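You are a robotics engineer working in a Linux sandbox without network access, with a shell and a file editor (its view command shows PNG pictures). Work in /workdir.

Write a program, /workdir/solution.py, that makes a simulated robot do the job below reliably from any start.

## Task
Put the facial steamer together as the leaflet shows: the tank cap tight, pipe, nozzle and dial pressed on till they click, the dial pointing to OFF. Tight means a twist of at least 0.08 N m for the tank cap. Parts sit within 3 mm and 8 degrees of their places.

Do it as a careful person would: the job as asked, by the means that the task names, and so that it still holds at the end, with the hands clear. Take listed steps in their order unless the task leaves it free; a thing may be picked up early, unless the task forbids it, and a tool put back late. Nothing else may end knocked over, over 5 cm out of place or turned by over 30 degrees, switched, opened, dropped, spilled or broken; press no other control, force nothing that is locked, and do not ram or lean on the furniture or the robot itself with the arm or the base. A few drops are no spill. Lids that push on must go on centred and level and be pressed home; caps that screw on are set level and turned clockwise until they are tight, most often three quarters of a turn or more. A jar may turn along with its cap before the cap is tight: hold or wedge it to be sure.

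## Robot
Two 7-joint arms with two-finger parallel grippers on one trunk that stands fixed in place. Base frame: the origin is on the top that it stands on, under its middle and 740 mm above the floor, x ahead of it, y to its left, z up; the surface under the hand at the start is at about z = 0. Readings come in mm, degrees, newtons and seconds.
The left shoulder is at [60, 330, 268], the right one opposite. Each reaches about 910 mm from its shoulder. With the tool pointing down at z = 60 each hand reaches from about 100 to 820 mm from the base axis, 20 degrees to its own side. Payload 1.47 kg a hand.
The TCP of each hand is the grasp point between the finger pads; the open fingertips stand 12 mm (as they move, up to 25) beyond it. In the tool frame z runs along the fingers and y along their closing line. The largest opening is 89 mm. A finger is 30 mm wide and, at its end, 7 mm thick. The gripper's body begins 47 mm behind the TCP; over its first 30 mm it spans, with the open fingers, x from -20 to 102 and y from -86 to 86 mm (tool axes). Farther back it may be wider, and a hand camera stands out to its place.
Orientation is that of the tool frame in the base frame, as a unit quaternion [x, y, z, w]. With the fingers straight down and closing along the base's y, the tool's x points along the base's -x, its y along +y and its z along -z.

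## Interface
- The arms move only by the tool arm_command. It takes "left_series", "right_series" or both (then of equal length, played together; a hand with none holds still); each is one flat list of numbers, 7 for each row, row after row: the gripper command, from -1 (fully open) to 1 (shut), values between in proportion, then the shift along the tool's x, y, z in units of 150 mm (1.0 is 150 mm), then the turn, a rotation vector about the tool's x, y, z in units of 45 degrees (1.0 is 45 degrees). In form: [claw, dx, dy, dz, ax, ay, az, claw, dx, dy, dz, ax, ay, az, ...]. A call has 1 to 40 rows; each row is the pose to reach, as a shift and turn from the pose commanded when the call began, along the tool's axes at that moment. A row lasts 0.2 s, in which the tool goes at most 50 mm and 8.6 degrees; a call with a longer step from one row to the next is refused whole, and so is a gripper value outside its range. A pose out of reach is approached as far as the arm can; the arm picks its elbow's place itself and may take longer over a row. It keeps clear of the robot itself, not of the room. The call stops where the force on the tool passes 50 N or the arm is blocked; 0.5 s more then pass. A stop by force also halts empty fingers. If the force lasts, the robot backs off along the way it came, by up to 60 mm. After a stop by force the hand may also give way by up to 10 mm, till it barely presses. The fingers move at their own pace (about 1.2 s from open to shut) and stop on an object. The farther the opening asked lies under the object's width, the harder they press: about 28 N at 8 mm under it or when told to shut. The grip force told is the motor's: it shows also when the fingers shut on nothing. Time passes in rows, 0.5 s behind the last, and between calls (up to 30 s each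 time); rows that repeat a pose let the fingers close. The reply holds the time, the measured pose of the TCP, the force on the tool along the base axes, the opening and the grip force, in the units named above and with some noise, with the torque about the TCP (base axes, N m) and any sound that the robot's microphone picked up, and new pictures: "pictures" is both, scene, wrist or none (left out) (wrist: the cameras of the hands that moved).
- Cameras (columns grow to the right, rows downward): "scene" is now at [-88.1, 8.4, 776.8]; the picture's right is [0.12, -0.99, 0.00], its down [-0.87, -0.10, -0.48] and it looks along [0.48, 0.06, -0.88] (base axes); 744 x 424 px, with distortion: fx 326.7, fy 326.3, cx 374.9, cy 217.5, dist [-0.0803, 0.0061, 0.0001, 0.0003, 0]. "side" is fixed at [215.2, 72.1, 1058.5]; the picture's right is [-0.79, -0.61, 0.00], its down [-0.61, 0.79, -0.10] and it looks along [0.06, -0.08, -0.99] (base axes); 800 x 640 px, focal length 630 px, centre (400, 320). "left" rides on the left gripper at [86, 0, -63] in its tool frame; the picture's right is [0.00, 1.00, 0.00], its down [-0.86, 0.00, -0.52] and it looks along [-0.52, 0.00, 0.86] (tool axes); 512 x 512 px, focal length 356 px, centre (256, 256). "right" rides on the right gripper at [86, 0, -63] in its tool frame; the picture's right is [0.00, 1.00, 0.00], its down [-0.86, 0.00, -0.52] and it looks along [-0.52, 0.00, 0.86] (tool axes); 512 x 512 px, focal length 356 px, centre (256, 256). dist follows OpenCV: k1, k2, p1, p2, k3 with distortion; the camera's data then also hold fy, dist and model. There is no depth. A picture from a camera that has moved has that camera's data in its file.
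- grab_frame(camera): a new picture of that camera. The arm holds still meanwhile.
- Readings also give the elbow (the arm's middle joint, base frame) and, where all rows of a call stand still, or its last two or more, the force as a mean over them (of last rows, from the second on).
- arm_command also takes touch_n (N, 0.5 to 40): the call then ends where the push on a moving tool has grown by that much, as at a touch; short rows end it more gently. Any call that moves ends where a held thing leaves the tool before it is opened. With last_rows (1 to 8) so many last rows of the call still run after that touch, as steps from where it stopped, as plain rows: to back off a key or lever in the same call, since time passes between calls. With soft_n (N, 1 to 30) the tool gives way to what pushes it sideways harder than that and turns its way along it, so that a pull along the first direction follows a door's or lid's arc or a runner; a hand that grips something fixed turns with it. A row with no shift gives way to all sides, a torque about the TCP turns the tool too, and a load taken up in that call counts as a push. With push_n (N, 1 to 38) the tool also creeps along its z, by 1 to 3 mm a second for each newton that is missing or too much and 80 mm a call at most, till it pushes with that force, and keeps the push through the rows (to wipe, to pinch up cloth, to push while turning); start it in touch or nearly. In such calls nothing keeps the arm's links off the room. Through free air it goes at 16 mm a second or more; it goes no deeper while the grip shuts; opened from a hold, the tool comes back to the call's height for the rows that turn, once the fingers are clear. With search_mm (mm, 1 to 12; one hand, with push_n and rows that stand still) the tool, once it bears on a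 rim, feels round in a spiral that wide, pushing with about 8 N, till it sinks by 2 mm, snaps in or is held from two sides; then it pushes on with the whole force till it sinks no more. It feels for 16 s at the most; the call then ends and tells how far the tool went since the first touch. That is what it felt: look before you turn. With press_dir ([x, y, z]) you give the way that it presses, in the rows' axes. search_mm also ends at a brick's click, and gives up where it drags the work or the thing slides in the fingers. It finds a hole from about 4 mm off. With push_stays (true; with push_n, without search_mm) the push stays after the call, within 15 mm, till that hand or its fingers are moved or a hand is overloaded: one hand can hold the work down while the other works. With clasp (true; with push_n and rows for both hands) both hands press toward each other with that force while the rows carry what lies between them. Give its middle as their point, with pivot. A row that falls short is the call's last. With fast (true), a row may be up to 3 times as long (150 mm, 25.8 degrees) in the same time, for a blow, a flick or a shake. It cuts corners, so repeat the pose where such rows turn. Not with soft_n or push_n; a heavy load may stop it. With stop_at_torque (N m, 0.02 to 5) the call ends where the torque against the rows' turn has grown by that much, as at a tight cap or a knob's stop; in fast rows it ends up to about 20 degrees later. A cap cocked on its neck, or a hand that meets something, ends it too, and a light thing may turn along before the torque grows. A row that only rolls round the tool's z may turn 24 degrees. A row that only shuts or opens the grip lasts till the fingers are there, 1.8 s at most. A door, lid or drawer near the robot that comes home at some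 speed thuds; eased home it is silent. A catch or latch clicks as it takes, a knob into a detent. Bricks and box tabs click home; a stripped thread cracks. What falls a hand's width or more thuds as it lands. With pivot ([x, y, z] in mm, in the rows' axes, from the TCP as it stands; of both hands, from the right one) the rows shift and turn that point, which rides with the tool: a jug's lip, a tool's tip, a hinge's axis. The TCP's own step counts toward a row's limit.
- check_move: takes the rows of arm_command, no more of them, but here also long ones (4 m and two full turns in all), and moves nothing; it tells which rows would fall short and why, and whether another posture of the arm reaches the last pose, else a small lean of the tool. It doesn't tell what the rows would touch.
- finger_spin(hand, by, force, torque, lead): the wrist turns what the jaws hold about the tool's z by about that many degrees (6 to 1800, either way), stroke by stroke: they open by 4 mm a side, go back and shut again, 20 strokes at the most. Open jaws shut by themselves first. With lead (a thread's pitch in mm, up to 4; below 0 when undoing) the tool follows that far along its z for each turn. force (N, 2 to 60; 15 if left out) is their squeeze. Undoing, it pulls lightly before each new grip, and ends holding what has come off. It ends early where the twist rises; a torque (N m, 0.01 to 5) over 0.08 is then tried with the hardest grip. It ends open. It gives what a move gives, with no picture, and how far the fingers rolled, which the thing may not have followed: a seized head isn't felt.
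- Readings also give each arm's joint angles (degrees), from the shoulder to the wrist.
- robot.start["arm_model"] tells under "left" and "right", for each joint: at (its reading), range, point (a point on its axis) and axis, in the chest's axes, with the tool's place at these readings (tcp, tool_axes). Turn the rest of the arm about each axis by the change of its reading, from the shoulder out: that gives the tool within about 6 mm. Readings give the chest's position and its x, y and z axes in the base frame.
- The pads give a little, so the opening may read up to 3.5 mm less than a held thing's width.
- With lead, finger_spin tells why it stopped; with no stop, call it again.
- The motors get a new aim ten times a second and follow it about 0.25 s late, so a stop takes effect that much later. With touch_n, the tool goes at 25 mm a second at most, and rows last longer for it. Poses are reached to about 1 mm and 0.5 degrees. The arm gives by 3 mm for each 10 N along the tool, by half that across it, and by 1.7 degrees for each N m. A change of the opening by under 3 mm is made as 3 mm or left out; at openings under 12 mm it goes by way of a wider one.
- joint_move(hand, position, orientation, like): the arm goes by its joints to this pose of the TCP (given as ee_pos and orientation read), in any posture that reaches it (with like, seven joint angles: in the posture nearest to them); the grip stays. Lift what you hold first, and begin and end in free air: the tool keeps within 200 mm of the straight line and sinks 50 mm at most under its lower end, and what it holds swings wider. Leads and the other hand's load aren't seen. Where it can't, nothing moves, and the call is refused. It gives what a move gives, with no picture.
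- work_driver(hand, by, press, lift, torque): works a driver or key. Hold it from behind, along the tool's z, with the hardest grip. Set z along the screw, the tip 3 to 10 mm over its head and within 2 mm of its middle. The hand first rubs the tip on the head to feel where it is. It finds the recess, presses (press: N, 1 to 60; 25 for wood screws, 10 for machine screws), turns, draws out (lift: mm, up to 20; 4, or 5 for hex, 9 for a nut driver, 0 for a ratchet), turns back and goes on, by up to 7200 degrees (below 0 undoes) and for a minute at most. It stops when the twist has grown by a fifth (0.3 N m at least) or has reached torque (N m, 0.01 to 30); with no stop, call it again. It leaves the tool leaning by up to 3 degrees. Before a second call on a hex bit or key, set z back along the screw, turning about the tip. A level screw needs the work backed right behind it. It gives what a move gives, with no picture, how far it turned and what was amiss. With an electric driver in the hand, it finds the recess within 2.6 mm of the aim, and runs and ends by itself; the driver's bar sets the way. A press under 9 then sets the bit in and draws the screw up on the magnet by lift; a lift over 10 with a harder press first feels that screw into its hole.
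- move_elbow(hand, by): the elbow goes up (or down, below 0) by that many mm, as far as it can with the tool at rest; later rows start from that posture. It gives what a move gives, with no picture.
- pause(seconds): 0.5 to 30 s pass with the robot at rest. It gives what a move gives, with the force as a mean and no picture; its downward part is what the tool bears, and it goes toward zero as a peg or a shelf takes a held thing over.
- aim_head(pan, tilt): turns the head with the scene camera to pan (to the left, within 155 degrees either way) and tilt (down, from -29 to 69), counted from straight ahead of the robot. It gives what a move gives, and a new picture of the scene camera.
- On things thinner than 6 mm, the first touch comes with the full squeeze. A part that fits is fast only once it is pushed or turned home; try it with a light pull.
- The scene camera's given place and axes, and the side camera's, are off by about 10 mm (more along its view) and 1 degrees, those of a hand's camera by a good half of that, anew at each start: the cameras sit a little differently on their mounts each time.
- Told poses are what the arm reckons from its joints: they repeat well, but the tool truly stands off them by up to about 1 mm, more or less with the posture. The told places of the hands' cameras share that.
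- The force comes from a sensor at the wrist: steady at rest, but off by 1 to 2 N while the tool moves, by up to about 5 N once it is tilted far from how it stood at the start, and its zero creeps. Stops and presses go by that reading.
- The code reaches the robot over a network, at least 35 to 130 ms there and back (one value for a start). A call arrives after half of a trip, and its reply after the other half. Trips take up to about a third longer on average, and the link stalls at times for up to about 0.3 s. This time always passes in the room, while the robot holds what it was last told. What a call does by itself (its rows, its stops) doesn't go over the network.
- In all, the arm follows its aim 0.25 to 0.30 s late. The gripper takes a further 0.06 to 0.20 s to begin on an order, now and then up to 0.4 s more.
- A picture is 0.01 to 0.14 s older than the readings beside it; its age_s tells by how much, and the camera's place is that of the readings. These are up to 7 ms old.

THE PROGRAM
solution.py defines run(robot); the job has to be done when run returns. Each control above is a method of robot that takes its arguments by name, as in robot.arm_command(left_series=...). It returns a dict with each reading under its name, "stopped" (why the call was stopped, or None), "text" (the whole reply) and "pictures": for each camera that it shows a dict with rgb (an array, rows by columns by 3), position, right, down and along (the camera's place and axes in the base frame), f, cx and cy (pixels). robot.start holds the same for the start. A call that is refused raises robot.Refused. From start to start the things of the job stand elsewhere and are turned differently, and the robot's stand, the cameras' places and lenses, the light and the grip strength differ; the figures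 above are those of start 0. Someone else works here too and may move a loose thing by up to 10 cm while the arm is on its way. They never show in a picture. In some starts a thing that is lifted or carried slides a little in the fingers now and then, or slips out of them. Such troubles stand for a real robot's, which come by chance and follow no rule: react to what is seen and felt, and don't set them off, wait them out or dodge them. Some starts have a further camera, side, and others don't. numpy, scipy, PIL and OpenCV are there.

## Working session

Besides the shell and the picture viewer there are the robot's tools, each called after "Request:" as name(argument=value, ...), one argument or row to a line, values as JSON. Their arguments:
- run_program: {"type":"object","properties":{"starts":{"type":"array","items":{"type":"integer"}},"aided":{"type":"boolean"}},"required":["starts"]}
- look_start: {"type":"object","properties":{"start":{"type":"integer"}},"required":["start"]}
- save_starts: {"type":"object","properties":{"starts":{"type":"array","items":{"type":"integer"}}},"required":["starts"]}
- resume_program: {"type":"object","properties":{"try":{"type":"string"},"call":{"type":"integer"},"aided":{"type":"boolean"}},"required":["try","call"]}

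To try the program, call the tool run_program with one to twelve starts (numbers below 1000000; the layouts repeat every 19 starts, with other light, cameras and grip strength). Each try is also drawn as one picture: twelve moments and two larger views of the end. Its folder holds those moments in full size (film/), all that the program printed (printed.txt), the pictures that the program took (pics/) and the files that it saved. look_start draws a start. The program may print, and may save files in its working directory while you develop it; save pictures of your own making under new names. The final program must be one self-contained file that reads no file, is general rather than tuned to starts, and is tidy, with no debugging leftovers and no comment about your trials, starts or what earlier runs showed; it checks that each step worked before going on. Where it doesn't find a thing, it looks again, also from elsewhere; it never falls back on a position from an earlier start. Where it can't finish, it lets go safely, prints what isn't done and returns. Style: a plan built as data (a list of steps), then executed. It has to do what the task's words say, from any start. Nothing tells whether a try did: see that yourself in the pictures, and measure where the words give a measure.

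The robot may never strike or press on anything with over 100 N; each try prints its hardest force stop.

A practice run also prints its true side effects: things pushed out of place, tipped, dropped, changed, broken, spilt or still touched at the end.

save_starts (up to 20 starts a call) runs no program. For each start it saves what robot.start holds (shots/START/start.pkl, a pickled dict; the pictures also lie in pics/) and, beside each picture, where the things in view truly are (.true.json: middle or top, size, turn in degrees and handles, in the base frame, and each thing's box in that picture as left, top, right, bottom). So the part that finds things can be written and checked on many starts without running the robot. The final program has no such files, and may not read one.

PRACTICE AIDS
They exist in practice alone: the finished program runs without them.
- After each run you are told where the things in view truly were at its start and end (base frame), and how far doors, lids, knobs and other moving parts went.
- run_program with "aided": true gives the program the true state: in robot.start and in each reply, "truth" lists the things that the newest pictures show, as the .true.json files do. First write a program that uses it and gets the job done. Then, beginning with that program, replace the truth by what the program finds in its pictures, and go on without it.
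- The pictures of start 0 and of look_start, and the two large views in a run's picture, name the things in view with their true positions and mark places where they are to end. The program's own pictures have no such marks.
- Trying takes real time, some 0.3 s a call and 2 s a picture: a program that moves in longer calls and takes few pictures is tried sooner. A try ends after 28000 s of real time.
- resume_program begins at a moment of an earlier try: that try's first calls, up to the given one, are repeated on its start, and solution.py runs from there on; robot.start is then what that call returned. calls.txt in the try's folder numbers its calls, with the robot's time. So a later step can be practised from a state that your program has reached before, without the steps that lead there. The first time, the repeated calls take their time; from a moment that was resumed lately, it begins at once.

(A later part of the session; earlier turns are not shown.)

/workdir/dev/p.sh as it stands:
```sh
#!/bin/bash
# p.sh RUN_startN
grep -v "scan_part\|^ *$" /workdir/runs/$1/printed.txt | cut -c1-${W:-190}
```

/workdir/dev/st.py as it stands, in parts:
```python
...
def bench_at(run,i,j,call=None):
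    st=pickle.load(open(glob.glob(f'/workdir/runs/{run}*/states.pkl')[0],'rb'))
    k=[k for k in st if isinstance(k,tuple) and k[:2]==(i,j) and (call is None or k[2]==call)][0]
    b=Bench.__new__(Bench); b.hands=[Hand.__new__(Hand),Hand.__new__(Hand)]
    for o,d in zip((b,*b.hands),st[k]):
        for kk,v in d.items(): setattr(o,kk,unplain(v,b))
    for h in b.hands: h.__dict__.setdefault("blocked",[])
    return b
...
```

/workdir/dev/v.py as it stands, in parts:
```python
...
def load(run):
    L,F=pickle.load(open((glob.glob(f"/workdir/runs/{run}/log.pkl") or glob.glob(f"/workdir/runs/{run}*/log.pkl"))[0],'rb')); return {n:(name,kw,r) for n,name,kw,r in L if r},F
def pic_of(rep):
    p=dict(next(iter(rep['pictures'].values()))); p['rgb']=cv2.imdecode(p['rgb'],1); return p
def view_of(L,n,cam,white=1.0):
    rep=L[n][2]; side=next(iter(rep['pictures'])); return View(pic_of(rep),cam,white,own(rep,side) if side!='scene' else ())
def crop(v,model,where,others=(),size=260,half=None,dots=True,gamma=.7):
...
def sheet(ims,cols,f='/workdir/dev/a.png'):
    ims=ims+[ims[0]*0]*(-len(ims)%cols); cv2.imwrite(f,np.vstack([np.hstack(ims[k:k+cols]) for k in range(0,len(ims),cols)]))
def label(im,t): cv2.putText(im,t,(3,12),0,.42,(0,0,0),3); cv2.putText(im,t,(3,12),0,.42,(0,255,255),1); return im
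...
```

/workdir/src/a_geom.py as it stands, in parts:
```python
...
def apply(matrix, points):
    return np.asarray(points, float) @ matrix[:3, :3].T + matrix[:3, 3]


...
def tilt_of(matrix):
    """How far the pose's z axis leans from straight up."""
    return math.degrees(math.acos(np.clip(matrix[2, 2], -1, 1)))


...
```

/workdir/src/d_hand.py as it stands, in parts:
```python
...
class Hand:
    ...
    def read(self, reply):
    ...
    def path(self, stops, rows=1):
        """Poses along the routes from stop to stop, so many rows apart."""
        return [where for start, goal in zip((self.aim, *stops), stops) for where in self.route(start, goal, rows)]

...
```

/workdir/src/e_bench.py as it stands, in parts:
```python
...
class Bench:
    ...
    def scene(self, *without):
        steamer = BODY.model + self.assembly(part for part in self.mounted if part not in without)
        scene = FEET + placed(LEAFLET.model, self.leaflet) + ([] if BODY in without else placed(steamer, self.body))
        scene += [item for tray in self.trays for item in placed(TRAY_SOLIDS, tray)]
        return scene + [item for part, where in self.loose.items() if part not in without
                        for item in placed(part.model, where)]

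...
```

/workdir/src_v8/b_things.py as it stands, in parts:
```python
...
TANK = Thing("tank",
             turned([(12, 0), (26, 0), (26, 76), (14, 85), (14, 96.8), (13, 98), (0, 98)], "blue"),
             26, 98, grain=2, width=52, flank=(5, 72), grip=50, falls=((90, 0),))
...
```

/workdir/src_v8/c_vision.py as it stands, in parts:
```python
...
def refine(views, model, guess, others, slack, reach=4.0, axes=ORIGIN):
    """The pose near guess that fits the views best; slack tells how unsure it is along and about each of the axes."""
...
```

```bash
cd /workdir && cat dev/wrap.py; cat > /tmp/t1.py <<'E'
import pickle
L,F=pickle.load(open('/workdir/runs/056_start208/log.pkl','rb'))
for k in sorted(L):
    name,kw,r=L[k]
    print(k,name,{a:(len(v)//7 if 'series' in a else v) for a,v in kw.items()})
    print(r.get('text','')[:900]); print()
E
python /tmp/t1.py | cut -c1-260 | head -90
```

```text
# ---- DEV WRAPPER ----
import sys as _sys, pickle as _pk, time as _time, traceback as _tb
np.set_printoptions(precision=1, suppress=True, linewidth=220)
_NAMES={'steamer leaflet':LEAFLET,'steamer body':BODY,'charcoal filter':FILTER,'water tank':TANK,'tank cap':CAP,'steam pipe':PIPE,'aroma basket':BASKET,'aroma wick':WICK,'swivel nozzle':NOZZLE,'dial knob':DIAL}
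_BY={t.name:t for t in _NAMES.values()}
_TRUTH={}; _LOG=[]; _FITS=[]; _STATES={}; _P=[None]
def _tpose(t):
    p=upright(t['centre'][0],t['centre'][1],t['foot_top_z'][0],t['yaw'])
    return p@pose((0,9,0)) if 'nozzle' in t['name'] else p
def _who(skip=2):
    f=_sys._getframe(skip); o=[]
    while f and f.f_code.co_name not in('run','_run'):
        n=f.f_code.co_name
        if not n.startswith(('_','<')) and n not in('play','call','carry_out','attempt') and [n]!=o[-1:]: o.append(n)
        f=f.f_back
    return '>'.join(reversed(o))
class _Proxy:
    def __init__(s,robot): s.r=robot; s.n=_RESUME[0] if _RESUME else 0; s.start=robot.start; s.Refused=robot.Refused; s.keep('start',{},robot.start); s.bench=None
    def keep(s,name,kw,rep):
        for t in rep.get('truth') or []:
            if t['name'] in _NAMES: _TRUTH[_NAMES[t['name']]]=t
        r=dict(rep); r['pictures']={k:{**p,'rgb':cv2.imencode('.png',np.asarray(p['rgb']),[16,1])[1]} for k,p in (rep.get('pictures') or {}).items()}
        _LOG.append((s.n,name,kw,r))
    def __getattr__(s,name):
        def call(**kw):
            try: rep=getattr(s.r,name)(**kw)
            except s.Refused as e:
                print('   REFUSED',name,_who(),str(e)[:200]); _LOG.append((s.n,name,kw,None)); raise
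            s.n+=1
            s.keep(name,kw,rep)
            if name=='check_move':
                if 'short' in rep['text']: print('   check',_who()[-40:],rep['text'][:130])
                elif not _STATES.get('okay'): _STATES['okay']=1; print('   check ok text:',rep['text'][:200])
                return rep
            side=next((k[:-7] for k in kw if k.endswith('_series')),kw.get('camera',kw.get('hand')))
            if side in('left','right'):
                T=pose(rep[side+'_ee_pos'],Rotation.from_quat(rep[side+'_orientation']).as_rotvec(degrees=True))
                extra=[l[:130] for l in rep['text'].split('\n') if not l.startswith(('left','right','chest','head','t:'))]
                if kw.get('pictures'): print('%d LOOK %s %s %s'%(s.n,side[0],_who(),T[:3,3]))
                else: print('%d t%.0f %s %s %s yaw%.0f j7 %.0f F%s T%s w%.1f'%(s.n,rep['t'],side[0],_who(),T[:3,3],yaw_of(T),rep[side+'_joint angles'][6],np.array(rep.get(side+'_mean force',rep[side+'_force'])),rep[side+'_ft_torque'],rep[side+'_width']),{k:v for k,v in kw.items() if k in('push_n','search_mm')} or '',extra or '')
            else: print(s.n,name,kw)
            return rep
        return call
_refine=refine
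def _err(th,p):
    if th not in _TRUTH: return ''
    t=_TRUTH[th]
    if t['tilt']>3: return 'mid err%s TILT%d/%d'%((apply(p,th.middle)-t['centre']),t['tilt'],tilt_of(p))
    g=_tpose(t); return 'err%s'%(p-g)[:3,3]+(' %.1f'%wrap(bearing(p[:,0])-bearing(g[:,0])) if th.period or th is DIAL else '')
def refine(views,model,guess,others,slack,reach=4.0,axes=ORIGIN):
    r=_refine(views,model,guess,others,slack,reach,axes)
    th=next((t for t in (*_NAMES.values(),TRAY,LEAFLET) if t.model is model),BODY if model[0][0] is BODY.model[0][0] else None)
    who=_who().split('>')[-3:]
    print('      fit %s %s %.2f/%.2f e%.0f at%s moved%s %s'%(th.name if th else 'stack','>'.join(who),r.support,r.shown,r.evidence,r.pose[:3,3],(r.pose-guess)[:3,3],_err(th,r.pose)))
    _FITS.append((_P[0].n,th and th.name,who,[v.camera for v in views],guess,slack,reach,r.pose,r.support,r.shown,_TRUTH.get(th),_P[0].bench.hand.white))
    return r
_see_held=see_held
def see_held(h,view):
    a=h.carried(); ok=_see_held(h,view); b=h.carried()
    print('      held',h.load.part.name,'before',_err(h.load.part,a),'after',_err(h.load.part,b),'SLIDE %.1f'%(a-b)[2,3] if abs((a-b)[2,3])>.1 else '')
    _FITS.append((_P[0].n,h.load.part.name,['held'],[view.camera],a,None,None,b,0,0,_TRUTH.get(h.load.part),h.white))
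    if not ok: print('   SWUNG %.0f'%angle_between(a,b))
    return ok
_pick=pick
def pick(bench,part,grip,girth,rest,room):
    t=bench.loose[part]@grip; h=bench.hand
    print('   PICK',part.name,h.side,'polar',h.polar(t),'stretch %.0f'%h.stretch(t),'leeway %.0f'%bench.leeway(t),'tilt %.0f->%.0f'%(tilt_of(bench.loose[part]),tilt_of(rest)),'purchase',purchase(part,grip),'room',room,'cpu %.0f'%_time.process_time())
    return _pick(bench,part,grip,girth,rest,room)
_solve=solve_mount
def solve_mount(shots,mount):
    m,b,s=_solve(shots,mount); d=inverse(mount)@m
    print('   MOUNT',d[:3,3],turn_of(d).round(2).tolist(),'support %.2f'%s,'body err',(b-_tpose(_TRUTH[BODY]))[:2,3] if BODY in _TRUTH else b[:2,3])
    return m,b,s
_mark=read_mark
def read_mark(view,dial):
    m=_mark(view,dial)
    print('      mark',m if m is None else 'dial yaw %.1f'%bearing(m[:,0]),'true',_TRUTH.get(DIAL,{}).get('yaw'))
    return m
def _plain(v):
    if isinstance(v,Thing): return ('thing',v.name)
    if isinstance(v,Hand): return ('hand',v.side)
    if isinstance(v,Box): return ('box',[v.low.tolist(),v.high.tolist()])
    if isinstance(v,Load): return ('load',[_plain(x) for x in vars(v).values()])
    if isinstance(v,np.ndarray): return ('array',v.tolist())
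    if isinstance(v,dict): return ('dict',[(_plain(k),_plain(x)) for k,x in v.items()])
    if isinstance(v,(list,set)): return (type(v).__name__,[_plain(x) for x in v])
    return ('raw',v.item() if isinstance(v,np.generic) else v)
def _unplain(v,b):
    k,x=v
    return {'thing':lambda:_BY[x],'hand':lambda:b.hands[x=='right'],'array':lambda:np.array(x),'dict':lambda:{_unplain(p,b):_unplain(q,b) for p,q in x},'list':lambda:[_unplain(p,b) for p in x],'set':lambda:{_unplain(p,b) for p in x},'raw':lambda:x,'box':lambda:Box(*x),'load':lambda:Load(*[_unplain(p,b) for p in x])}[k]()
def _state(b): return [{k:_plain(v) for k,v in vars(o).items() if k not in('robot','hands')} for o in (b,*b.hands)]
def _restore(b,st):
    for o,d in zip((b,*b.hands),st):
        for k,v in d.items(): setattr(o,k,_unplain(v,b))
_init=Bench.__init__
def _init2(b,robot):
    _init(b,robot); robot.bench=b
    if _RESUME: _restore(b,_RESUME[3])
Bench.__init__=_init2
def _traced(i,j,f):
    def _g(bench,part):
        _STATES[i,j,_P[0].n]=_state(bench)
        print('== step %d.%d %s %s (call %d, cpu %.0f)'%(i,j,f.__name__,part.name,_P[0].n,_time.process_time()))
        if _TRUTH.get(part): print('      truth',_TRUTH[part]['centre'],_TRUTH[part]['yaw'],_TRUTH[part]['tilt'],_TRUTH[part]['foot_top_z'])
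        return f(bench,part)
    return _g
PLAN[:]=[Step(s.aim,s.part,tuple(_traced(i,j,f) for j,f in enumerate(s.actions) if not _RESUME or (i,j)>=_RESUME[1:3])) for i,s in enumerate(PLAN) if (not _RESUME or i>=_RESUME[1]) and i<=_UNTIL]
_run=run
def run(robot):
    _P[0]=p=_Proxy(robot)
    try:
        if _HOOK: _HOOK(p)
        else: _run(p)
    except Exception: print(_tb.format_exc()[-1500:])
    finally:
        _pk.dump((_LOG,_FITS),open('log.pkl','wb')); _pk.dump(_STATES,open('states.pkl','wb'))
        print('END calls',p.n,'cpu %.0f'%_time.process_time())
        if _PAD: print(' '*2600)
        if _PAD: print('TROUBLES',*_TROUBLES,sep='\n ')
_TROUBLES=[]
def _tinit(self,*a):
    Exception.__init__(self,*a); _TROUBLES.append((_P[0].n,a[0])); print('!! TROUBLE',a[0])
Trouble.__init__=_tinitTraceback (most recent call last):
  File "/tmp/t1.py", line 4, in <module>
    name,kw,r=L[k]
              ~^^^
TypeError: list indices must be integers or slices, not tuple
```

```bash
cd /workdir && cat > /tmp/t1.py <<'E'
import pickle
L,F=pickle.load(open('/workdir/runs/056_start208/log.pkl','rb'))
for k,name,kw,r in L[:6]:
    print(k,name,{a:(len(v)//7 if 'series' in a else v) for a,v in kw.items()})
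    print([l for l in r.get('text','').split('\n') if not l.startswith(('left','chest','head'))]); print()
E
python /tmp/t1.py | cut -c1-900
```

```text
0 start {}
['t: 378.8', 'right_ee_pos: [198.4, 66.7, 158.5]', 'right_orientation: [0.999, -0.004, 0.05, 0.003]', 'right_force: [0.4, -0.5, 0.0]', 'right_ft_torque: [0.08, 0.05, 0.01]', 'right_width: 70.4', 'right_finger_force: 0.0', 'right_joint angles: [-99.8, -22.1, 172.8, 99.8, 176.5, -57.0, -104.1]', 'right_elbow: [93.2, -175.0, 520.0]', 'right hand out of reach, approached as far as the arm can: row 1 (row 1: joint 3, 5 at its end (1 is at the shoulder); short by 2.0 mm and 3.0 degrees)', "right joints allow a turn about the tool's z of: [270.0, -70.0]"]

1 arm_command {'right_series': 5}
['t: 380.4', 'right_ee_pos: [198.1, 67.3, 295.6]', 'right_orientation: [0.999, -0.004, 0.054, 0.006]', 'right_force: [0.2, 0.3, -1.3]', 'right_ft_torque: [-0.04, 0.01, -0.01]', 'right_width: 70.4', 'right_finger_force: 0.0', 'right_joint angles: [-99.6, -18.1, 172.2, 82.8, 176.2, -78.1, -105.8]', 'right_elbow: [91.1, -193.0, 530.2]', "right joints allow a turn about the tool's z of: [280.0, -70.0]"]

2 arm_command {'right_series': 20}
['t: 382.1', 'right_ee_pos: [321.5, -27.4, 295.4]', 'right_orientation: [0.996, -0.079, 0.049, 0.013]', 'right_force: [0.2, 0.4, -0.4]', 'right_ft_torque: [-0.05, 0.02, -0.01]', 'right_width: 40.4', 'right_finger_force: 0.1', 'right_joint angles: [-119.5, -13.1, 170.6, 89.6, 176.5, -75.6, -118.8]', 'right_elbow: [125.0, -232.9, 542.0]', 'right hand out of reach, approached as far as the arm can: row 5 (row 5: joint 3, 5 at its end (1 is at the shoulder); short by 38.0 mm and 3.0 degrees)', "right joints allow a turn about the tool's z of: [290.0, -50.0]"]

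3 arm_command {'right_series': 19}
['t: 383.3', 'right_ee_pos: [375.9, -110.1, 295.5]', 'right_orientation: [0.99, -0.129, 0.048, 0.016]', 'right_force: [0.4, -0.2, -0.7]', 'right_ft_torque: [0.04, 0.04, 0.01]', 'right_width: 40.4', 'right_finger_force: 0.0', 'right_joint angles: [-131.4, -9.3, 168.2, 94.4, 176.6, -73.9, -127.1]', 'right_elbow: [133.0, -263.0, 548.8]', 'right hand out of reach, approached as far as the arm can: row 3 (row 3: joint 3, 5 at its end (1 is at the shoulder); short by 12.0 mm and 1.0 degrees)', "right joints allow a turn about the tool's z of: [300.0, -50.0]"]

4 arm_command {'right_series': 16}
['t: 384.5', 'right_ee_pos: [402.1, -179.0, 295.7]', 'right_orientation: [0.985, -0.168, 0.047, 0.019]', 'right_force: [0.2, 0.3, -0.6]', 'right_ft_torque: [-0.03, 0.02, -0.01]', 'right_width: 40.4', 'right_finger_force: 0.1', 'right_joint angles: [-142.4, -6.6, 168.7, 97.6, 176.3, -72.9, -133.3]', 'right_elbow: [133.1, -287.0, 553.1]', 'right hand out of reach, approached as far as the arm can: row 3 (row 3: joint 3, 5 at its end (1 is at the shoulder); short by 36.0 mm and 2.0 degrees)', "right joints allow a turn about the tool's z of: [300.0, -40.0]"]

5 joint_move {'hand': 'right', 'position': [402.1, -179.0, 295.7], 'orientation': [0.9844985257191912, -0.16791446936124277, 0.046976071785585785, 0.018990326892045346], 'like': [23.816251184273135, 0, 0, 120, 0, 70, 43.23592339324034]}
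['t: 389.5', 'right_ee_pos: [401.9, -179.2, 295.3]', 'right_orientation: [0.985, -0.167, 0.047, 0.019]', 'right_force: [0.2, 0.1, -0.5]', 'right_ft_torque: [0.0, 0.0, -0.01]', 'right_width: 40.4', 'right_finger_force: 0.0', 'right_joint angles: [28.1, -23.1, -1.2, 129.3, -5.7, 70.8, 48.0]', 'right_elbow: [1.9, -362.0, 557.8]']
```

```bash
cd /workdir && cat > /tmp/t2.py <<'E'
import pickle,glob,os,numpy as np
for d in sorted(glob.glob('/workdir/runs/0[345]*_start*')):
    if not os.path.exists(d+'/log.pkl'): continue
    try: L,F=pickle.load(open(d+'/log.pkl','rb'))
    except Exception as e: continue
    out=[]
    for side in ('left','right'):
        J=np.array([r[side+'_joint angles'] for k,n,kw,r in L if r and side+'_joint angles' in r])
        ks=[k for k,n,kw,r in L if r and side+'_joint angles' in r]
        if not len(J): continue
        tw=(abs(J[:,0])>165)|(abs(J[:,2])>160)|(abs(J[:,4])>120)
        if tw.any(): out.append((side,int(tw.sum()),ks[int(tw.argmax())],J[tw.argmax()].round().tolist()))
    if out: print(os.path.basename(d),out)
E
python /tmp/t2.py; W=200 dev/p.sh 052_start202 | awk '/^15[0-9] /{f=1} f' | head -90
```

```text
031_start9 [('right', 3, 385, [-119.0, 61.0, 161.0, 150.0, -23.0, 85.0, 59.0])]
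034_start1 [('right', 22, 314, [-175.0, 80.0, 132.0, 156.0, -26.0, 100.0, 80.0])]
034_start18 [('right', 31, 344, [-167.0, 99.0, 94.0, 164.0, -66.0, 106.0, 78.0])]
036_start21 [('left', 91, 216, [166.0, -30.0, -116.0, 110.0, -31.0, 60.0, -56.0])]
036_start28 [('right', 57, 230, [22.0, -23.0, 56.0, 154.0, 121.0, 28.0, -119.0])]
036_start33 [('right', 4, 398, [83.0, -18.0, -59.0, 172.0, -131.0, 40.0, 146.0])]
039_start47 [('right', 107, 285, [-170.0, 35.0, 143.0, 130.0, -20.0, 80.0, -108.0])]
040_start52 [('left', 20, 126, [166.0, 105.0, -134.0, 169.0, 49.0, 112.0, -128.0])]
050_start58 [('right', 3, 59, [174.0, -14.0, -78.0, 108.0, -14.0, 75.0, -75.0])]
056_start208 [('right', 5, 0, [-100.0, -22.0, 173.0, 100.0, 176.0, -57.0, -104.0])]
150 t237 r set_on>take>pick>lower>move [234.9 121.9 140.2] yaw-105 j7 -2 F[-0.2 -0.1  0.5] T[0.02, -0.03, 0.01] w65.6  
151 t240 r set_on>take>pick>lower>feel [235.3 122.5  77.2] yaw-105 j7 1 F[0.  0.  0.5] T[0.01, -0.01, 0.01] w65.6  
152 t242 r set_on>take>pick>set_opening [235.4 122.5  77.3] yaw-105 j7 1 F[-0.3 -0.1  0.8] T[-0.01, -0.03, 0.02] w51.6  
153 t243 r set_on>take>pick>feel [235.3 122.8  91.9] yaw-105 j7 -0 F[ 0.   0.  -0.4] T[0.01, -0.02, 0.01] w51.6  
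155 t245 r set_on>bring>fly>rise>move [235.2 122.9 202.3] yaw-105 j7 -4 F[-0.3  0.1  0.2] T[-0.01, -0.06, 0.01] w42.4  ['heard: thud', 'stopped in row 4 (right hand): the held thing left the tool; the
156 t247 r set_on>bring>fly>rise>move>let_go>set_opening [235.2 122.9 202.2] yaw-105 j7 -4 F[-0.2  0.1  0.1] T[0.01, -0.03, 0.01] w51.6  
!! TROUBLE the tank left the fingers
Trying to put the tank over the filter: the tank left the fingers.
157 pause {'seconds': 3}
== step 4.0 set_on tank (call 157, cpu 65)
      truth [322.0, 77.0, 32.0] -108.0 107 [-17.0, 81.0]
159 t253 r set_on>take>hunt>overlook>fly>move [344.8 139.5 295.4] yaw-171 j7 53 F[-0.4  0.1  0.4] T[-0.03, -0.06, 0.01] w70.4  
160 LOOK r set_on>take>hunt>overlook>look [344.5 139.4 295.3]
      fit tank take>hunt>fit_part 0.24/0.09 e-2 at[ 226.8 -144.1   44.7] moved[ 0.3 -0.2 -0. ] mid err[ -93.9 -222.2   61.7] TILT107/2
      fit tank take>hunt>fit_part 0.28/0.10 e-2 at[ 226.7 -144.1   48.7] moved[ 0.2 -0.2 -0. ] mid err[ -93.5 -222.4   65.7] TILT107/2
      fit tank take>hunt>fit_part 0.22/0.09 e-2 at[ 226.8 -144.1   52.7] moved[ 0.3 -0.2 -0. ] mid err[ -93.5 -222.4   69.7] TILT107/2
      fit tank take>hunt>fit_part 0.26/0.10 e-2 at[ 226.9 -144.4   56.8] moved[ 0.4 -0.5  0.1] mid err[ -93.4 -222.7   73.8] TILT107/2
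      fit tank take>hunt>fit_part 0.43/0.12 e1 at[ 227.1 -144.1   60.4] moved[ 0.7 -0.2 -0.3] mid err[ -92.  -220.8   77.3] TILT107/3
162 t261 r set_on>take>hunt>study>overlook>fly>move [337.1  68.  159. ] yaw-203 j7 79 F[-0.3  0.   0.3] T[0.0, -0.05, 0.01] w70.4  
163 t262 r set_on>take>hunt>study>overlook>lower>feel [337.3  68.  150.4] yaw-203 j7 79 F[-0.1 -0.1  0.6] T[0.02, -0.02, 0.01] w70.4  
164 LOOK r set_on>take>hunt>study>overlook>look [337.3  68.  150.5]
166 t264 r set_on>take>hunt>study>overlook>fly>rise>move [337.1  68.  158.5] yaw-203 j7 79 F[0.  0.  0.2] T[0.01, -0.01, 0.01] w70.4  
167 t267 r set_on>take>hunt>study>overlook>fly>move [330.2  90.5 159.4] yaw-123 j7 3 F[-0.1 -0.1  0.6] T[0.02, -0.02, 0.01] w70.4  
168 t268 r set_on>take>hunt>study>overlook>lower>feel [330.4  90.7 150.4] yaw-123 j7 4 F[0.  0.2 0.7] T[-0.03, 0.0, 0.01] w70.4  
169 LOOK r set_on>take>hunt>study>overlook>look [330.4  90.6 150.4]
171 t270 r set_on>take>hunt>study>overlook>fly>rise>move [330.4  90.5 159.1] yaw-123 j7 3 F[-0.2 -0.1  0.2] T[0.01, -0.03, 0.01] w70.4  
172 t274 r set_on>take>hunt>study>overlook>fly>move [308.   87.  159.1] yaw-43 j7 -74 F[-0.3  0.1  0.2] T[-0.02, -0.05, 0.01] w70.4  
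173 t275 r set_on>take>hunt>study>overlook>lower>feel [307.9  87.3 150. ] yaw-43 j7 -74 F[-0.1  0.2  0.4] T[-0.03, -0.02, 0.01] w70.4  
174 LOOK r set_on>take>hunt>study>overlook>look [307.6  87.5 150. ]
      fit tank study>best_fit>fit_part 0.46/1.00 e8 at[274.1  81.7  40.8] moved[ 2.   2.7 11.7] mid err[-0.4  0.3 -2.2] TILT107/102
      fit tank study>best_fit>fit_part 0.22/1.00 e-134 at[367.1  71.9  17.6] moved[-2.3  0.1 -2. ] mid err[-3.1 -1.2 -6.2] TILT107/80
176 t283 r set_on>take>hunt>overlook>fly>rise>move [307.6  87.5 159.2] yaw-43 j7 -74 F[0.  0.  0.2] T[0.01, -0.01, 0.01] w70.4  
177 t286 r set_on>take>hunt>overlook>fly>move [404.2 116.3 294.9] yaw-144 j7 19 F[ 0.  -0.1  0.5] T[0.01, -0.01, 0.01] w70.4  
178 LOOK r set_on>take>hunt>overlook>look [404.6 116.1 294.9]
      fit tank take>hunt>fit_part 0.14/0.65 e-14 at[ 226.9 -144.    44.2] moved[ 0.4 -0.1 -0.5] mid err[ -93.7 -222.2   61.2] TILT107/2
      fit tank take>hunt>fit_part 0.10/0.68 e-20 at[ 226.8 -144.4   48.9] moved[ 0.4 -0.4  0.2] mid err[ -95.9 -221.5   65.9] TILT107/0
      fit tank take>hunt>fit_part 0.10/0.68 e-19 at[ 226.8 -144.3   52.8] moved[ 0.4 -0.4  0.1] mid err[ -94.5 -220.4   69.8] TILT107/1
      fit tank take>hunt>fit_part 0.07/0.68 e-21 at[ 227.  -144.4   56.7] moved[ 0.6 -0.5  0. ] mid err[ -93.8 -221.4   73.7] TILT107/1
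      fit tank take>hunt>fit_part 0.21/0.82 e-18 at[ 226.2 -145.3   62.2] moved[-0.3 -1.3  1.5] mid err[ -96.  -221.6   79.2] TILT107/0
180 t295 r set_on>take>hunt>study>overlook>fly>move [334.9  67.8 159. ] yaw-202 j7 79 F[0.  0.3 0.3] T[-0.04, -0.02, 0.01] w70.4  
181 t296 r set_on>take>hunt>study>overlook>lower>feel [334.8  68.2 150.3] yaw-202 j7 80 F[-0.3  0.   0.7] T[0.01, -0.05, 0.02] w70.4  
182 LOOK r set_on>take>hunt>study>overlook>look [334.8  68.2 150.4]
184 t298 r set_on>take>hunt>study>overlook>fly>rise>move [334.5  67.7 158.3] yaw-202 j7 79 F[-0.2  0.1  0.5] T[-0.01, -0.04, 0.02] w70.4  
185 t302 r set_on>take>hunt>study>overlook>fly>move [327.1  91.3 158.8] yaw-123 j7 4 F[-0.1  0.   0.4] T[0.01, -0.02, 0.01] w70.4  
186 t302 r set_on>take>hunt>study>overlook>lower>move [327.1  91.2 158.9] yaw-123 j7 4 F[-0.1  0.1  0.4] T[-0.02, -0.02, 0.01] w70.4  
187 t304 r set_on>take>hunt>study>overlook>lower>feel [327.7  90.1 150.4] yaw-123 j7 4 F[-0.7  0.1  0.7] T[-0.01, -0.11, 0.01] w70.4  
188 LOOK r set_on>take>hunt>study>overlook>look [327.6  90.1 150.6]
190 t306 r set_on>take>hunt>study>overlook>fly>rise>move [327.7  90.1 158.9] yaw-123 j7 4 F[-0.3  0.2  0.4] T[-0.03, -0.04, 0.01] w70.4  
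191 t309 r set_on>take>hunt>study>overlook>fly>move [304.1  87.3 159.4] yaw-42 j7 -75 F[-0.1  0.   0.3] T[0.01, -0.02, 0.01] w70.4  
192 t310 r set_on>take>hunt>study>overlook>lower>feel [304.1  87.3 150.3] yaw-42 j7 -74 F[-0.5  0.1  0.6] T[-0.01, -0.08, 0.01] w70.4  
193 LOOK r set_on>take>hunt>study>overlook>look [303.9  87.4 150.4]
      fit tank study>best_fit>fit_part 0.31/1.00 e-73 at[270.7  77.8  32.6] moved[ 1.4 -1.9  2.7] mid err[-2.8 -1.5 -6. ] TILT107/97
      fit tank study>best_fit>fit_part 0.30/1.00 e-69 at[350.2  75.9  28.1] moved[1.9 2.9 2.1] mid err[-20.1   2.3   3.3] TILT107/81
      fit tank study>best_fit>fit_part 0.23/1.00 e-136 at[367.1  71.8  18.2] moved[1.3 1.5 2.9] mid err[-3.1 -1.2 -5.5] TILT107/80
      fit tank study>best_fit>fit_part 0.19/1.00 e-173 at[251.5  81.1  38. ] moved[ 0.3 -1.2  3. ] mid err[-21.8   1.4   1.3] TILT107/95
      fit tank study>best_fit>fit_part 0.50/1.00 e45 at[276.   82.9  45.4] moved[2.8 2.9 8. ] mid err[0.9 0.8 0.2] TILT107/105
      fit tank study>best_fit>fit_part 0.20/1.00 e-161 at[345.3  75.5  22.1] moved[ 1.2 -0.8  2.1] mid err[-24.5   9.2 -10.7] TILT107/90
      fit tank study>best_fit>fit_part 0.25/1.00 e-115 at[368.9  72.5  20.5] moved[-0.4 -0.4  1.3] mid err[-0.3  0.8  0.4] TILT107/75
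      fit tank study>best_fit>fit_part 0.13/1.00 e-194 at[249.2  96.8  20.2] moved[ 0.9 -0.3  0. ] mid err[-24.9   9.4 -11.5] TILT107/89
195 t319 r set_on>take>hunt>overlook>fly>rise>move [303.5  87.2 158.8] yaw-42 j7 -74 F[-0.1  0.1  0.3] T[-0.02, -0.03, 0.0] w70.4  
196 t323 r set_on>take>hunt>overlook>fly>move [197.9 124.7 294.6] yaw-138 j7 31 F[-0.4 -0.4  0.4] T[0.06, -0.07, 0.01] w70.4  
197 LOOK r set_on>take>hunt>overlook>look [197.9 124.5 294.9]
      fit tank take>hunt>fit_part 0.25/0.57 e-10 at[ 226.8 -143.6   44.4] moved[ 0.4  0.3 -0.3] mid err[ -95.1 -218.7   61.4] TILT107/2
      fit tank take>hunt>fit_part 0.19/0.54 e-11 at[ 226.9 -144.    48.8] moved[ 0.4 -0.1  0. ] mid err[ -95.7 -222.2   65.7] TILT107/1
      fit tank take>hunt>fit_part 0.18/0.52 e-11 at[ 226.9 -143.8   52.8] moved[0.5 0.1 0.1] mid err[ -95.  -220.8   69.8] TILT107/0
      fit tank take>hunt>fit_part 0.18/0.51 e-9 at[ 227.  -143.9   56.7] moved[ 0.5 -0.  -0. ] mid err[ -95.2 -221.5   73.7] TILT107/0
      fit tank take>hunt>fit_part 0.23/0.52 e-8 at[ 227.3 -143.7   60.7] moved[0.9 0.2 0. ] mid err[ -94.2 -219.8   77.7] TILT107/1
199 t332 r set_on>take>hunt>overlook>fly>move [385.7 -94.4 295.2] yaw-130 j7 -16 F[-0.5  0.3  0.4] T[-0.04, -0.08, 0.01] w70.4  
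200 LOOK r set_on>take>hunt>overlook>look [385.6 -93.9 295.2]
      fit tank take>hunt>fit_part 0.12/0.72 e-24 at[ 226.8 -145.4   44.9] moved[ 0.3 -1.5  0.2] mid err[ -96.8 -220.7   61.8] TILT107/2
      fit tank take>hunt>fit_part 0.11/0.75 e-29 at[ 226.6 -145.1   49.2] moved[ 0.1 -1.2  0.5] mid err[ -95.1 -221.1   66.2] TILT107/1
      fit tank take>hunt>fit_part 0.10/0.69 e-26 at[ 226.6 -145.    52.7] moved[ 0.2 -1.1 -0. ] mid err[ -96.5 -221.2   69.7] TILT107/1
      fit tank take>hunt>fit_part 0.13/0.72 e-26 at[ 226.3 -145.2   57.1] moved[-0.2 -1.3  0.4] mid err[ -95.  -221.4   74.1] TILT107/1
      fit tank take>hunt>fit_part 0.25/0.84 e-21 at[ 226.  -145.1   61.3] moved[-0.5 -1.1  0.6] mid err[ -93.5 -221.4   78.2] TILT107/3
202 t340 r set_on>take>hunt>overlook>fly>move [153.  -75.2 294.7] yaw-110 j7 -13 F[-0.3  0.2  0.5] T[-0.01, -0.06, 0.01] w70.4  
203 t341 r set_on>take>hunt>overlook>fly>move>raise_elbow [153.4 -75.2 294.7] yaw-110 j7 -7 F[-0.3  0.1  0.6] T[-0.01, -0.06, 0.01] w70.4  
204 LOOK r set_on>take>hunt>overlook>look [153.3 -75.2 294.8]
      fit tank take>hunt>fit_part 0.21/0.85 e-27 at[ 225.9 -143.6   45.2] moved[-0.6  0.3  0.4] mid err[ -95.1 -220.4   62.2] TILT107/1
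      fit tank take>hunt>fit_part 0.22/0.85 e-27 at[ 225.8 -143.    48.3] moved[-0.6  0.9 -0.4] mid err[ -95.2 -220.2   65.3] TILT107/1
      fit tank take>hunt>fit_part 0.18/0.87 e-31 at[ 226.1 -143.1   52.8] moved[-0.3  0.9  0.1] mid err[ -96.2 -219.3   69.8] TILT107/0
      fit tank take>hunt>fit_part 0.17/0.88 e-32 at[ 226.1 -143.2   56.5] moved[-0.4  0.7 -0.2] mid err[ -95.8 -220.3   73.5] TILT107/0
      fit tank take>hunt>fit_part 0.28/1.00 e-25 at[ 226.6 -143.9   60.6] moved[ 0.1 -0.  -0.1] mid err[ -95.6 -220.3   77.6] TILT107/0
206 t350 r set_on>take>hunt>overlook>fly>move [ 403.5 -476.7  295.7] yaw-217 j7 24 F[-0.3  0.2  0.7] T[-0.02, -0.05, 0.01] w70.4  
207 LOOK r set_on>take>hunt>overlook>look [ 403.4 -476.8  295.5]
      fit tank take>hunt>fit_part 0.15/0.45 e-11 at[ 226.9 -143.6   44.7] moved[ 0.4  0.3 -0. ] mid err[ -96.1 -220.6   61.7] TILT107/1
      fit tank take>hunt>fit_part 0.11/0.46 e-14 at[ 226.7 -143.7   48.7] moved[ 0.3  0.2 -0. ] mid err[ -95.5 -221.9   65.7] TILT107/1
      fit tank take>hunt>fit_part 0.09/0.49 e-17 at[ 227.  -143.5   52.7] moved[ 0.5  0.4 -0. ] mid err[ -95.4 -223.1   69.6] TILT107/3
      fit tank take>hunt>fit_part 0.12/0.47 e-12 at[ 226.7 -143.8   56.5] moved[ 0.2  0.1 -0.2] mid err[ -95.7 -221.2   73.5] TILT107/0
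      fit tank take>hunt>fit_part 0.14/0.53 e-16 at[ 226.8 -143.2   61.3] moved[0.3 0.7 0.6] mid err[ -95.3 -222.    78.2] TILT107/2
209 t358 r set_on>take>hunt>overlook>fly>move [ 178.5 -500.8  294.7] yaw-235 j7 28 F[-0.5 -0.3  0.4] T[0.05, -0.09, 0.0] w70.4  
```

```bash
cd /workdir && cat dev/v.py && cat > /tmp/t3.py <<'E'
UPTO='f'
exec(open('/workdir/dev/v.py').read())
L,F=load('052_start202')
fs=[f for f in F if f[0]==193 and f[1]=='tank' and f[8]>.49 and len(f[3])==3]
f=fs[0]; ims=[]
for n,c in zip((182,188,193),f[3]):
    v=view_of(L,n,c,f[11]); ims.append(label(crop(v,TANK.model,f[7],size=420),str(n)))
    ims.append(label(cv2.resize(np.clip(255*(pic_of(L[n][2])['rgb'][::-1,::-1,::-1]/255)**.7,0,255).astype(np.uint8),(420,420),interpolation=cv2.INTER_AREA),str(n)))
sheet(ims[::2]+ims[1::2],3)
E
python /tmp/t3.py
```

```text
import sys, pickle, time, json, glob
for f in sorted(glob.glob('/workdir/src/[a-%s]_*.py'%globals().get('UPTO','z'))): exec(open(f).read())
np.set_printoptions(precision=1, suppress=True, linewidth=200)
NAMES={'steamer leaflet':LEAFLET,'steamer body':BODY,'charcoal filter':FILTER,'water tank':TANK,'tank cap':CAP,'steam pipe':PIPE,'aroma basket':BASKET,'aroma wick':WICK,'swivel nozzle':NOZZLE,'dial knob':DIAL,'left steamer tray':TRAY,'right steamer tray':TRAY}
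BY={t.name:t for t in NAMES.values()}
def true_pose(t):
    p=upright(t['centre'][0],t['centre'][1],t['foot_top_z'][0],t['yaw'])
    if 'nozzle' in t['name']: p=p@pose((0,9,0))
    return p
def rgb_of(view): return np.clip(view.colours@np.linalg.inv(CHANNELS.T),0,255)
def tool_of(rep,side):
    T=np.eye(4); T[:3,:3]=Rotation.from_quat(rep[side+'_orientation']).as_matrix(); T[:3,3]=rep[side+'_ee_pos']; return T
def own(rep,side): return placed(fingers(rep[side+'_width']),tool_of(rep,side))
def load(run):
    L,F=pickle.load(open((glob.glob(f"/workdir/runs/{run}/log.pkl") or glob.glob(f"/workdir/runs/{run}*/log.pkl"))[0],'rb')); return {n:(name,kw,r) for n,name,kw,r in L if r},F
def pic_of(rep):
    p=dict(next(iter(rep['pictures'].values()))); p['rgb']=cv2.imdecode(p['rgb'],1); return p
def view_of(L,n,cam,white=1.0):
    rep=L[n][2]; side=next(iter(rep['pictures'])); return View(pic_of(rep),cam,white,own(rep,side) if side!='scene' else ())
def crop(v,model,where,others=(),size=260,half=None,dots=True,gamma=.7):
    u=v.project(apply(where,skin_of(model,5))); c=(u.min(0)+u.max(0))/2; half=half or (u.max(0)-u.min(0)).max()*.62
    S=size/2/half; M=np.array([[-S,0,size/2+S*c[0]],[0,-S,size/2+S*c[1]]])
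    im=cv2.warpAffine(np.clip(255*(rgb_of(v)[:,:,::-1]/255)**gamma,0,255).astype(np.uint8),M,(size,size),flags=cv2.INTER_CUBIC)
    if dots:
        m=Match(v,model,where,others)
        for q,h,r in zip(v.project(apply(where,m.shape.points))@M[:,:2].T+M[:,2],m.hits,m.shape.rim):
            cv2.circle(im,tuple(int(x) for x in np.round(q)),1,((0,255,0) if r else (255,255,0)) if h>.5 else ((0,0,255) if r else (255,0,255)),-1)
    return im
def sheet(ims,cols,f='/workdir/dev/a.png'):
    ims=ims+[ims[0]*0]*(-len(ims)%cols); cv2.imwrite(f,np.vstack([np.hstack(ims[k:k+cols]) for k in range(0,len(ims),cols)]))
def label(im,t): cv2.putText(im,t,(3,12),0,.42,(0,0,0),3); cv2.putText(im,t,(3,12),0,.42,(0,255,255),1); return im
def dataset(): return pickle.load(open('/workdir/dev/set.pkl','rb'))
def view_d(d):
    p=dict(d['pic']); p['rgb']=cv2.imdecode(p['rgb'],1); return View(p,d['cam'],d['white'],placed(fingers(d['width']),d['tool']))
TN={t.name:k for k,t in NAMES.items()}
```

View /workdir/dev/a.png

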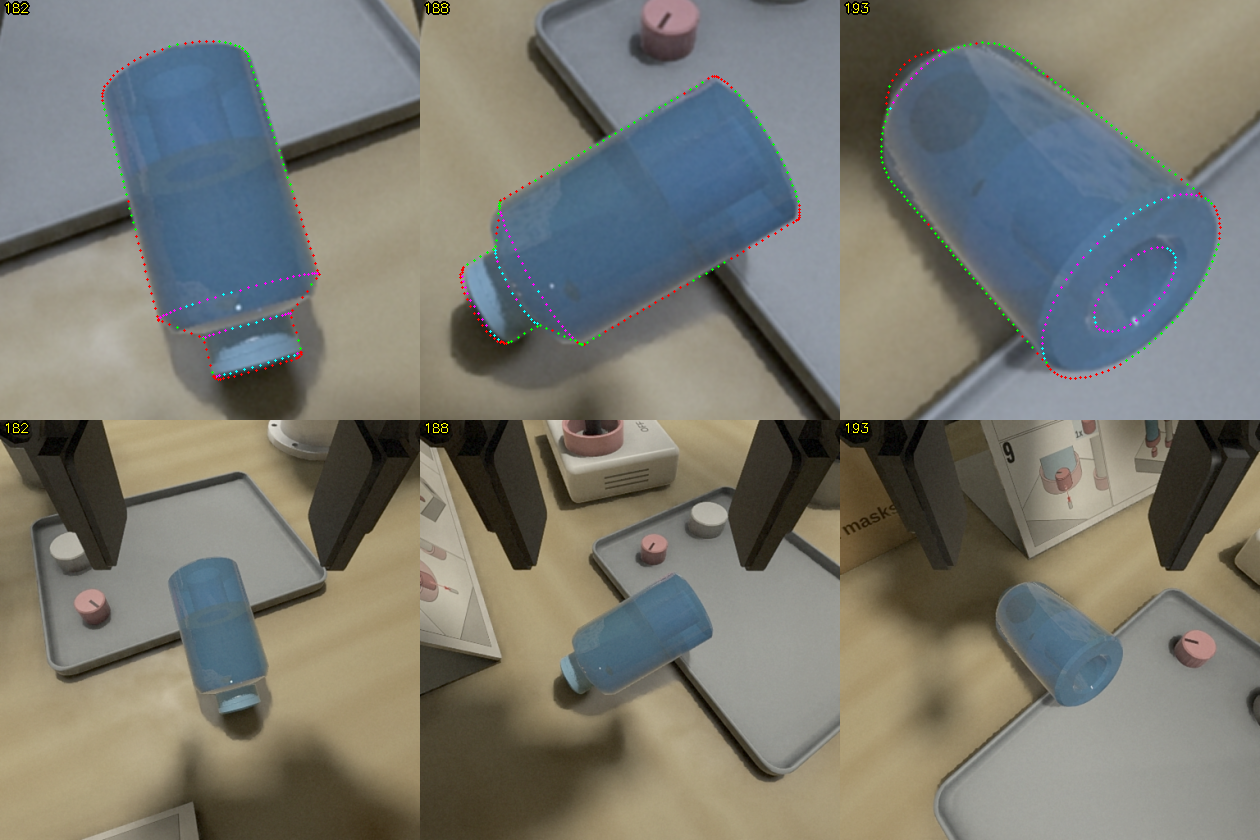

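```bash
cd /workdir && cat > /tmp/t4.py <<'E'
UPTO='f'
exec(open('/workdir/dev/st.py').read())
L,F=load('052_start202')
b=bench_at('052_start202',4,0,157)
looks=sorted(n for n in L if L[n][2].get('pictures'))
seen=set()
for f in F:
    if f[1]=='tank' and len(f[3])==3 and f[0] not in seen and f[0]>160:
        seen.add(f[0])
        ns=[n for n in looks if n<=f[0]][-3:]
        views=[view_of(L,n,c,f[11]) for n,c in zip(ns,f[3])]
        t=f[10]; g=f[4]
        out=[]
        for slack,reach in (((5,5,3,6,6,15),4),((8,8,8,15,15,15),4),((8,8,8,15,15,15),6)):
            w=g; o=[]
            for k in range(3):
                r=refine(views,TANK.model,w,b.scene(),slack,reach); w=r.pose
                o.append('%.2f t%.0f d%.1f'%(r.support,tilt_of(w),np.linalg.norm(apply(w,TANK.middle)-t['centre'])))
            out.append(' '.join(o))
        print(f[0],ns,'guess t%.0f d%.1f'%(tilt_of(g),np.linalg.norm(apply(g,TANK.middle)-t['centre'])),*out,sep=' | ')
        if len(seen)>7: break
E
python /tmp/t4.py
```

```text
174 | [164, 169, 174] | guess t96 d8.0 | 0.46 t103 d2.3 0.54 t107 d1.2 0.64 t108 d1.6 | 0.45 t104 d1.9 0.52 t108 d1.5 0.64 t108 d1.6 | 0.53 t106 d1.1 0.53 t108 d1.4 0.58 t108 d1.4
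193 | [182, 188, 193] | guess t99 d10.6 | 0.31 t98 d6.8 0.38 t98 d4.4 0.42 t104 d1.5 | 0.30 t98 d7.1 0.39 t98 d4.5 0.41 t104 d1.4 | 0.39 t99 d4.3 0.53 t108 d1.4 0.51 t108 d1.9
256 | [245, 251, 256] | guess t88 d614.9 | 0.03 t87 d615.3 0.04 t85 d616.1 0.22 t85 d616.4 | 0.04 t88 d615.0 0.04 t88 d614.9 0.04 t88 d614.9 | 0.12 t85 d615.8 0.23 t87 d616.5 0.21 t89 d616.3
284 | [278, 281, 284] | guess t0 d73.8 | 0.06 t1 d74.3 0.06 t0 d74.1 0.07 t0 d74.1 | 0.06 t0 d74.2 0.06 t0 d74.1 0.07 t1 d74.2 | 0.08 t3 d72.3 0.08 t3 d72.3 0.08 t3 d72.3
348 | [338, 343, 348] | guess t89 d4.9 | 0.19 t87 d3.7 0.26 t89 d4.0 0.30 t91 d3.0 | 0.17 t87 d3.6 0.25 t88 d4.4 0.27 t90 d3.4 | 0.26 t89 d4.3 0.34 t93 d2.6 0.47 t105 d1.2
372 | [362, 367, 372] | guess t87 d612.6 | 0.03 t87 d612.8 0.08 t86 d612.8 0.20 t85 d613.7 | 0.04 t86 d613.1 0.11 t84 d614.0 0.23 t84 d615.5 | 0.10 t85 d613.2 0.20 t85 d614.0 0.16 t86 d614.5
433 | [427, 430, 433] | guess t0 d73.7 | 0.08 t1 d74.3 0.07 t1 d74.5 0.08 t1 d74.6 | 0.08 t1 d74.3 0.07 t1 d74.6 0.07 t2 d74.6 | 0.07 t3 d72.3 0.07 t3 d72.2 0.07 t3 d72.3
452 | [442, 447, 452] | guess t100 d12.0 | 0.30 t97 d9.2 0.31 t98 d8.0 0.32 t102 d4.4 | 0.31 t98 d8.5 0.34 t101 d5.3 0.49 t105 d1.4 | 0.30 t98 d7.8 0.50 t105 d1.6 0.53 t109 d2.1
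```

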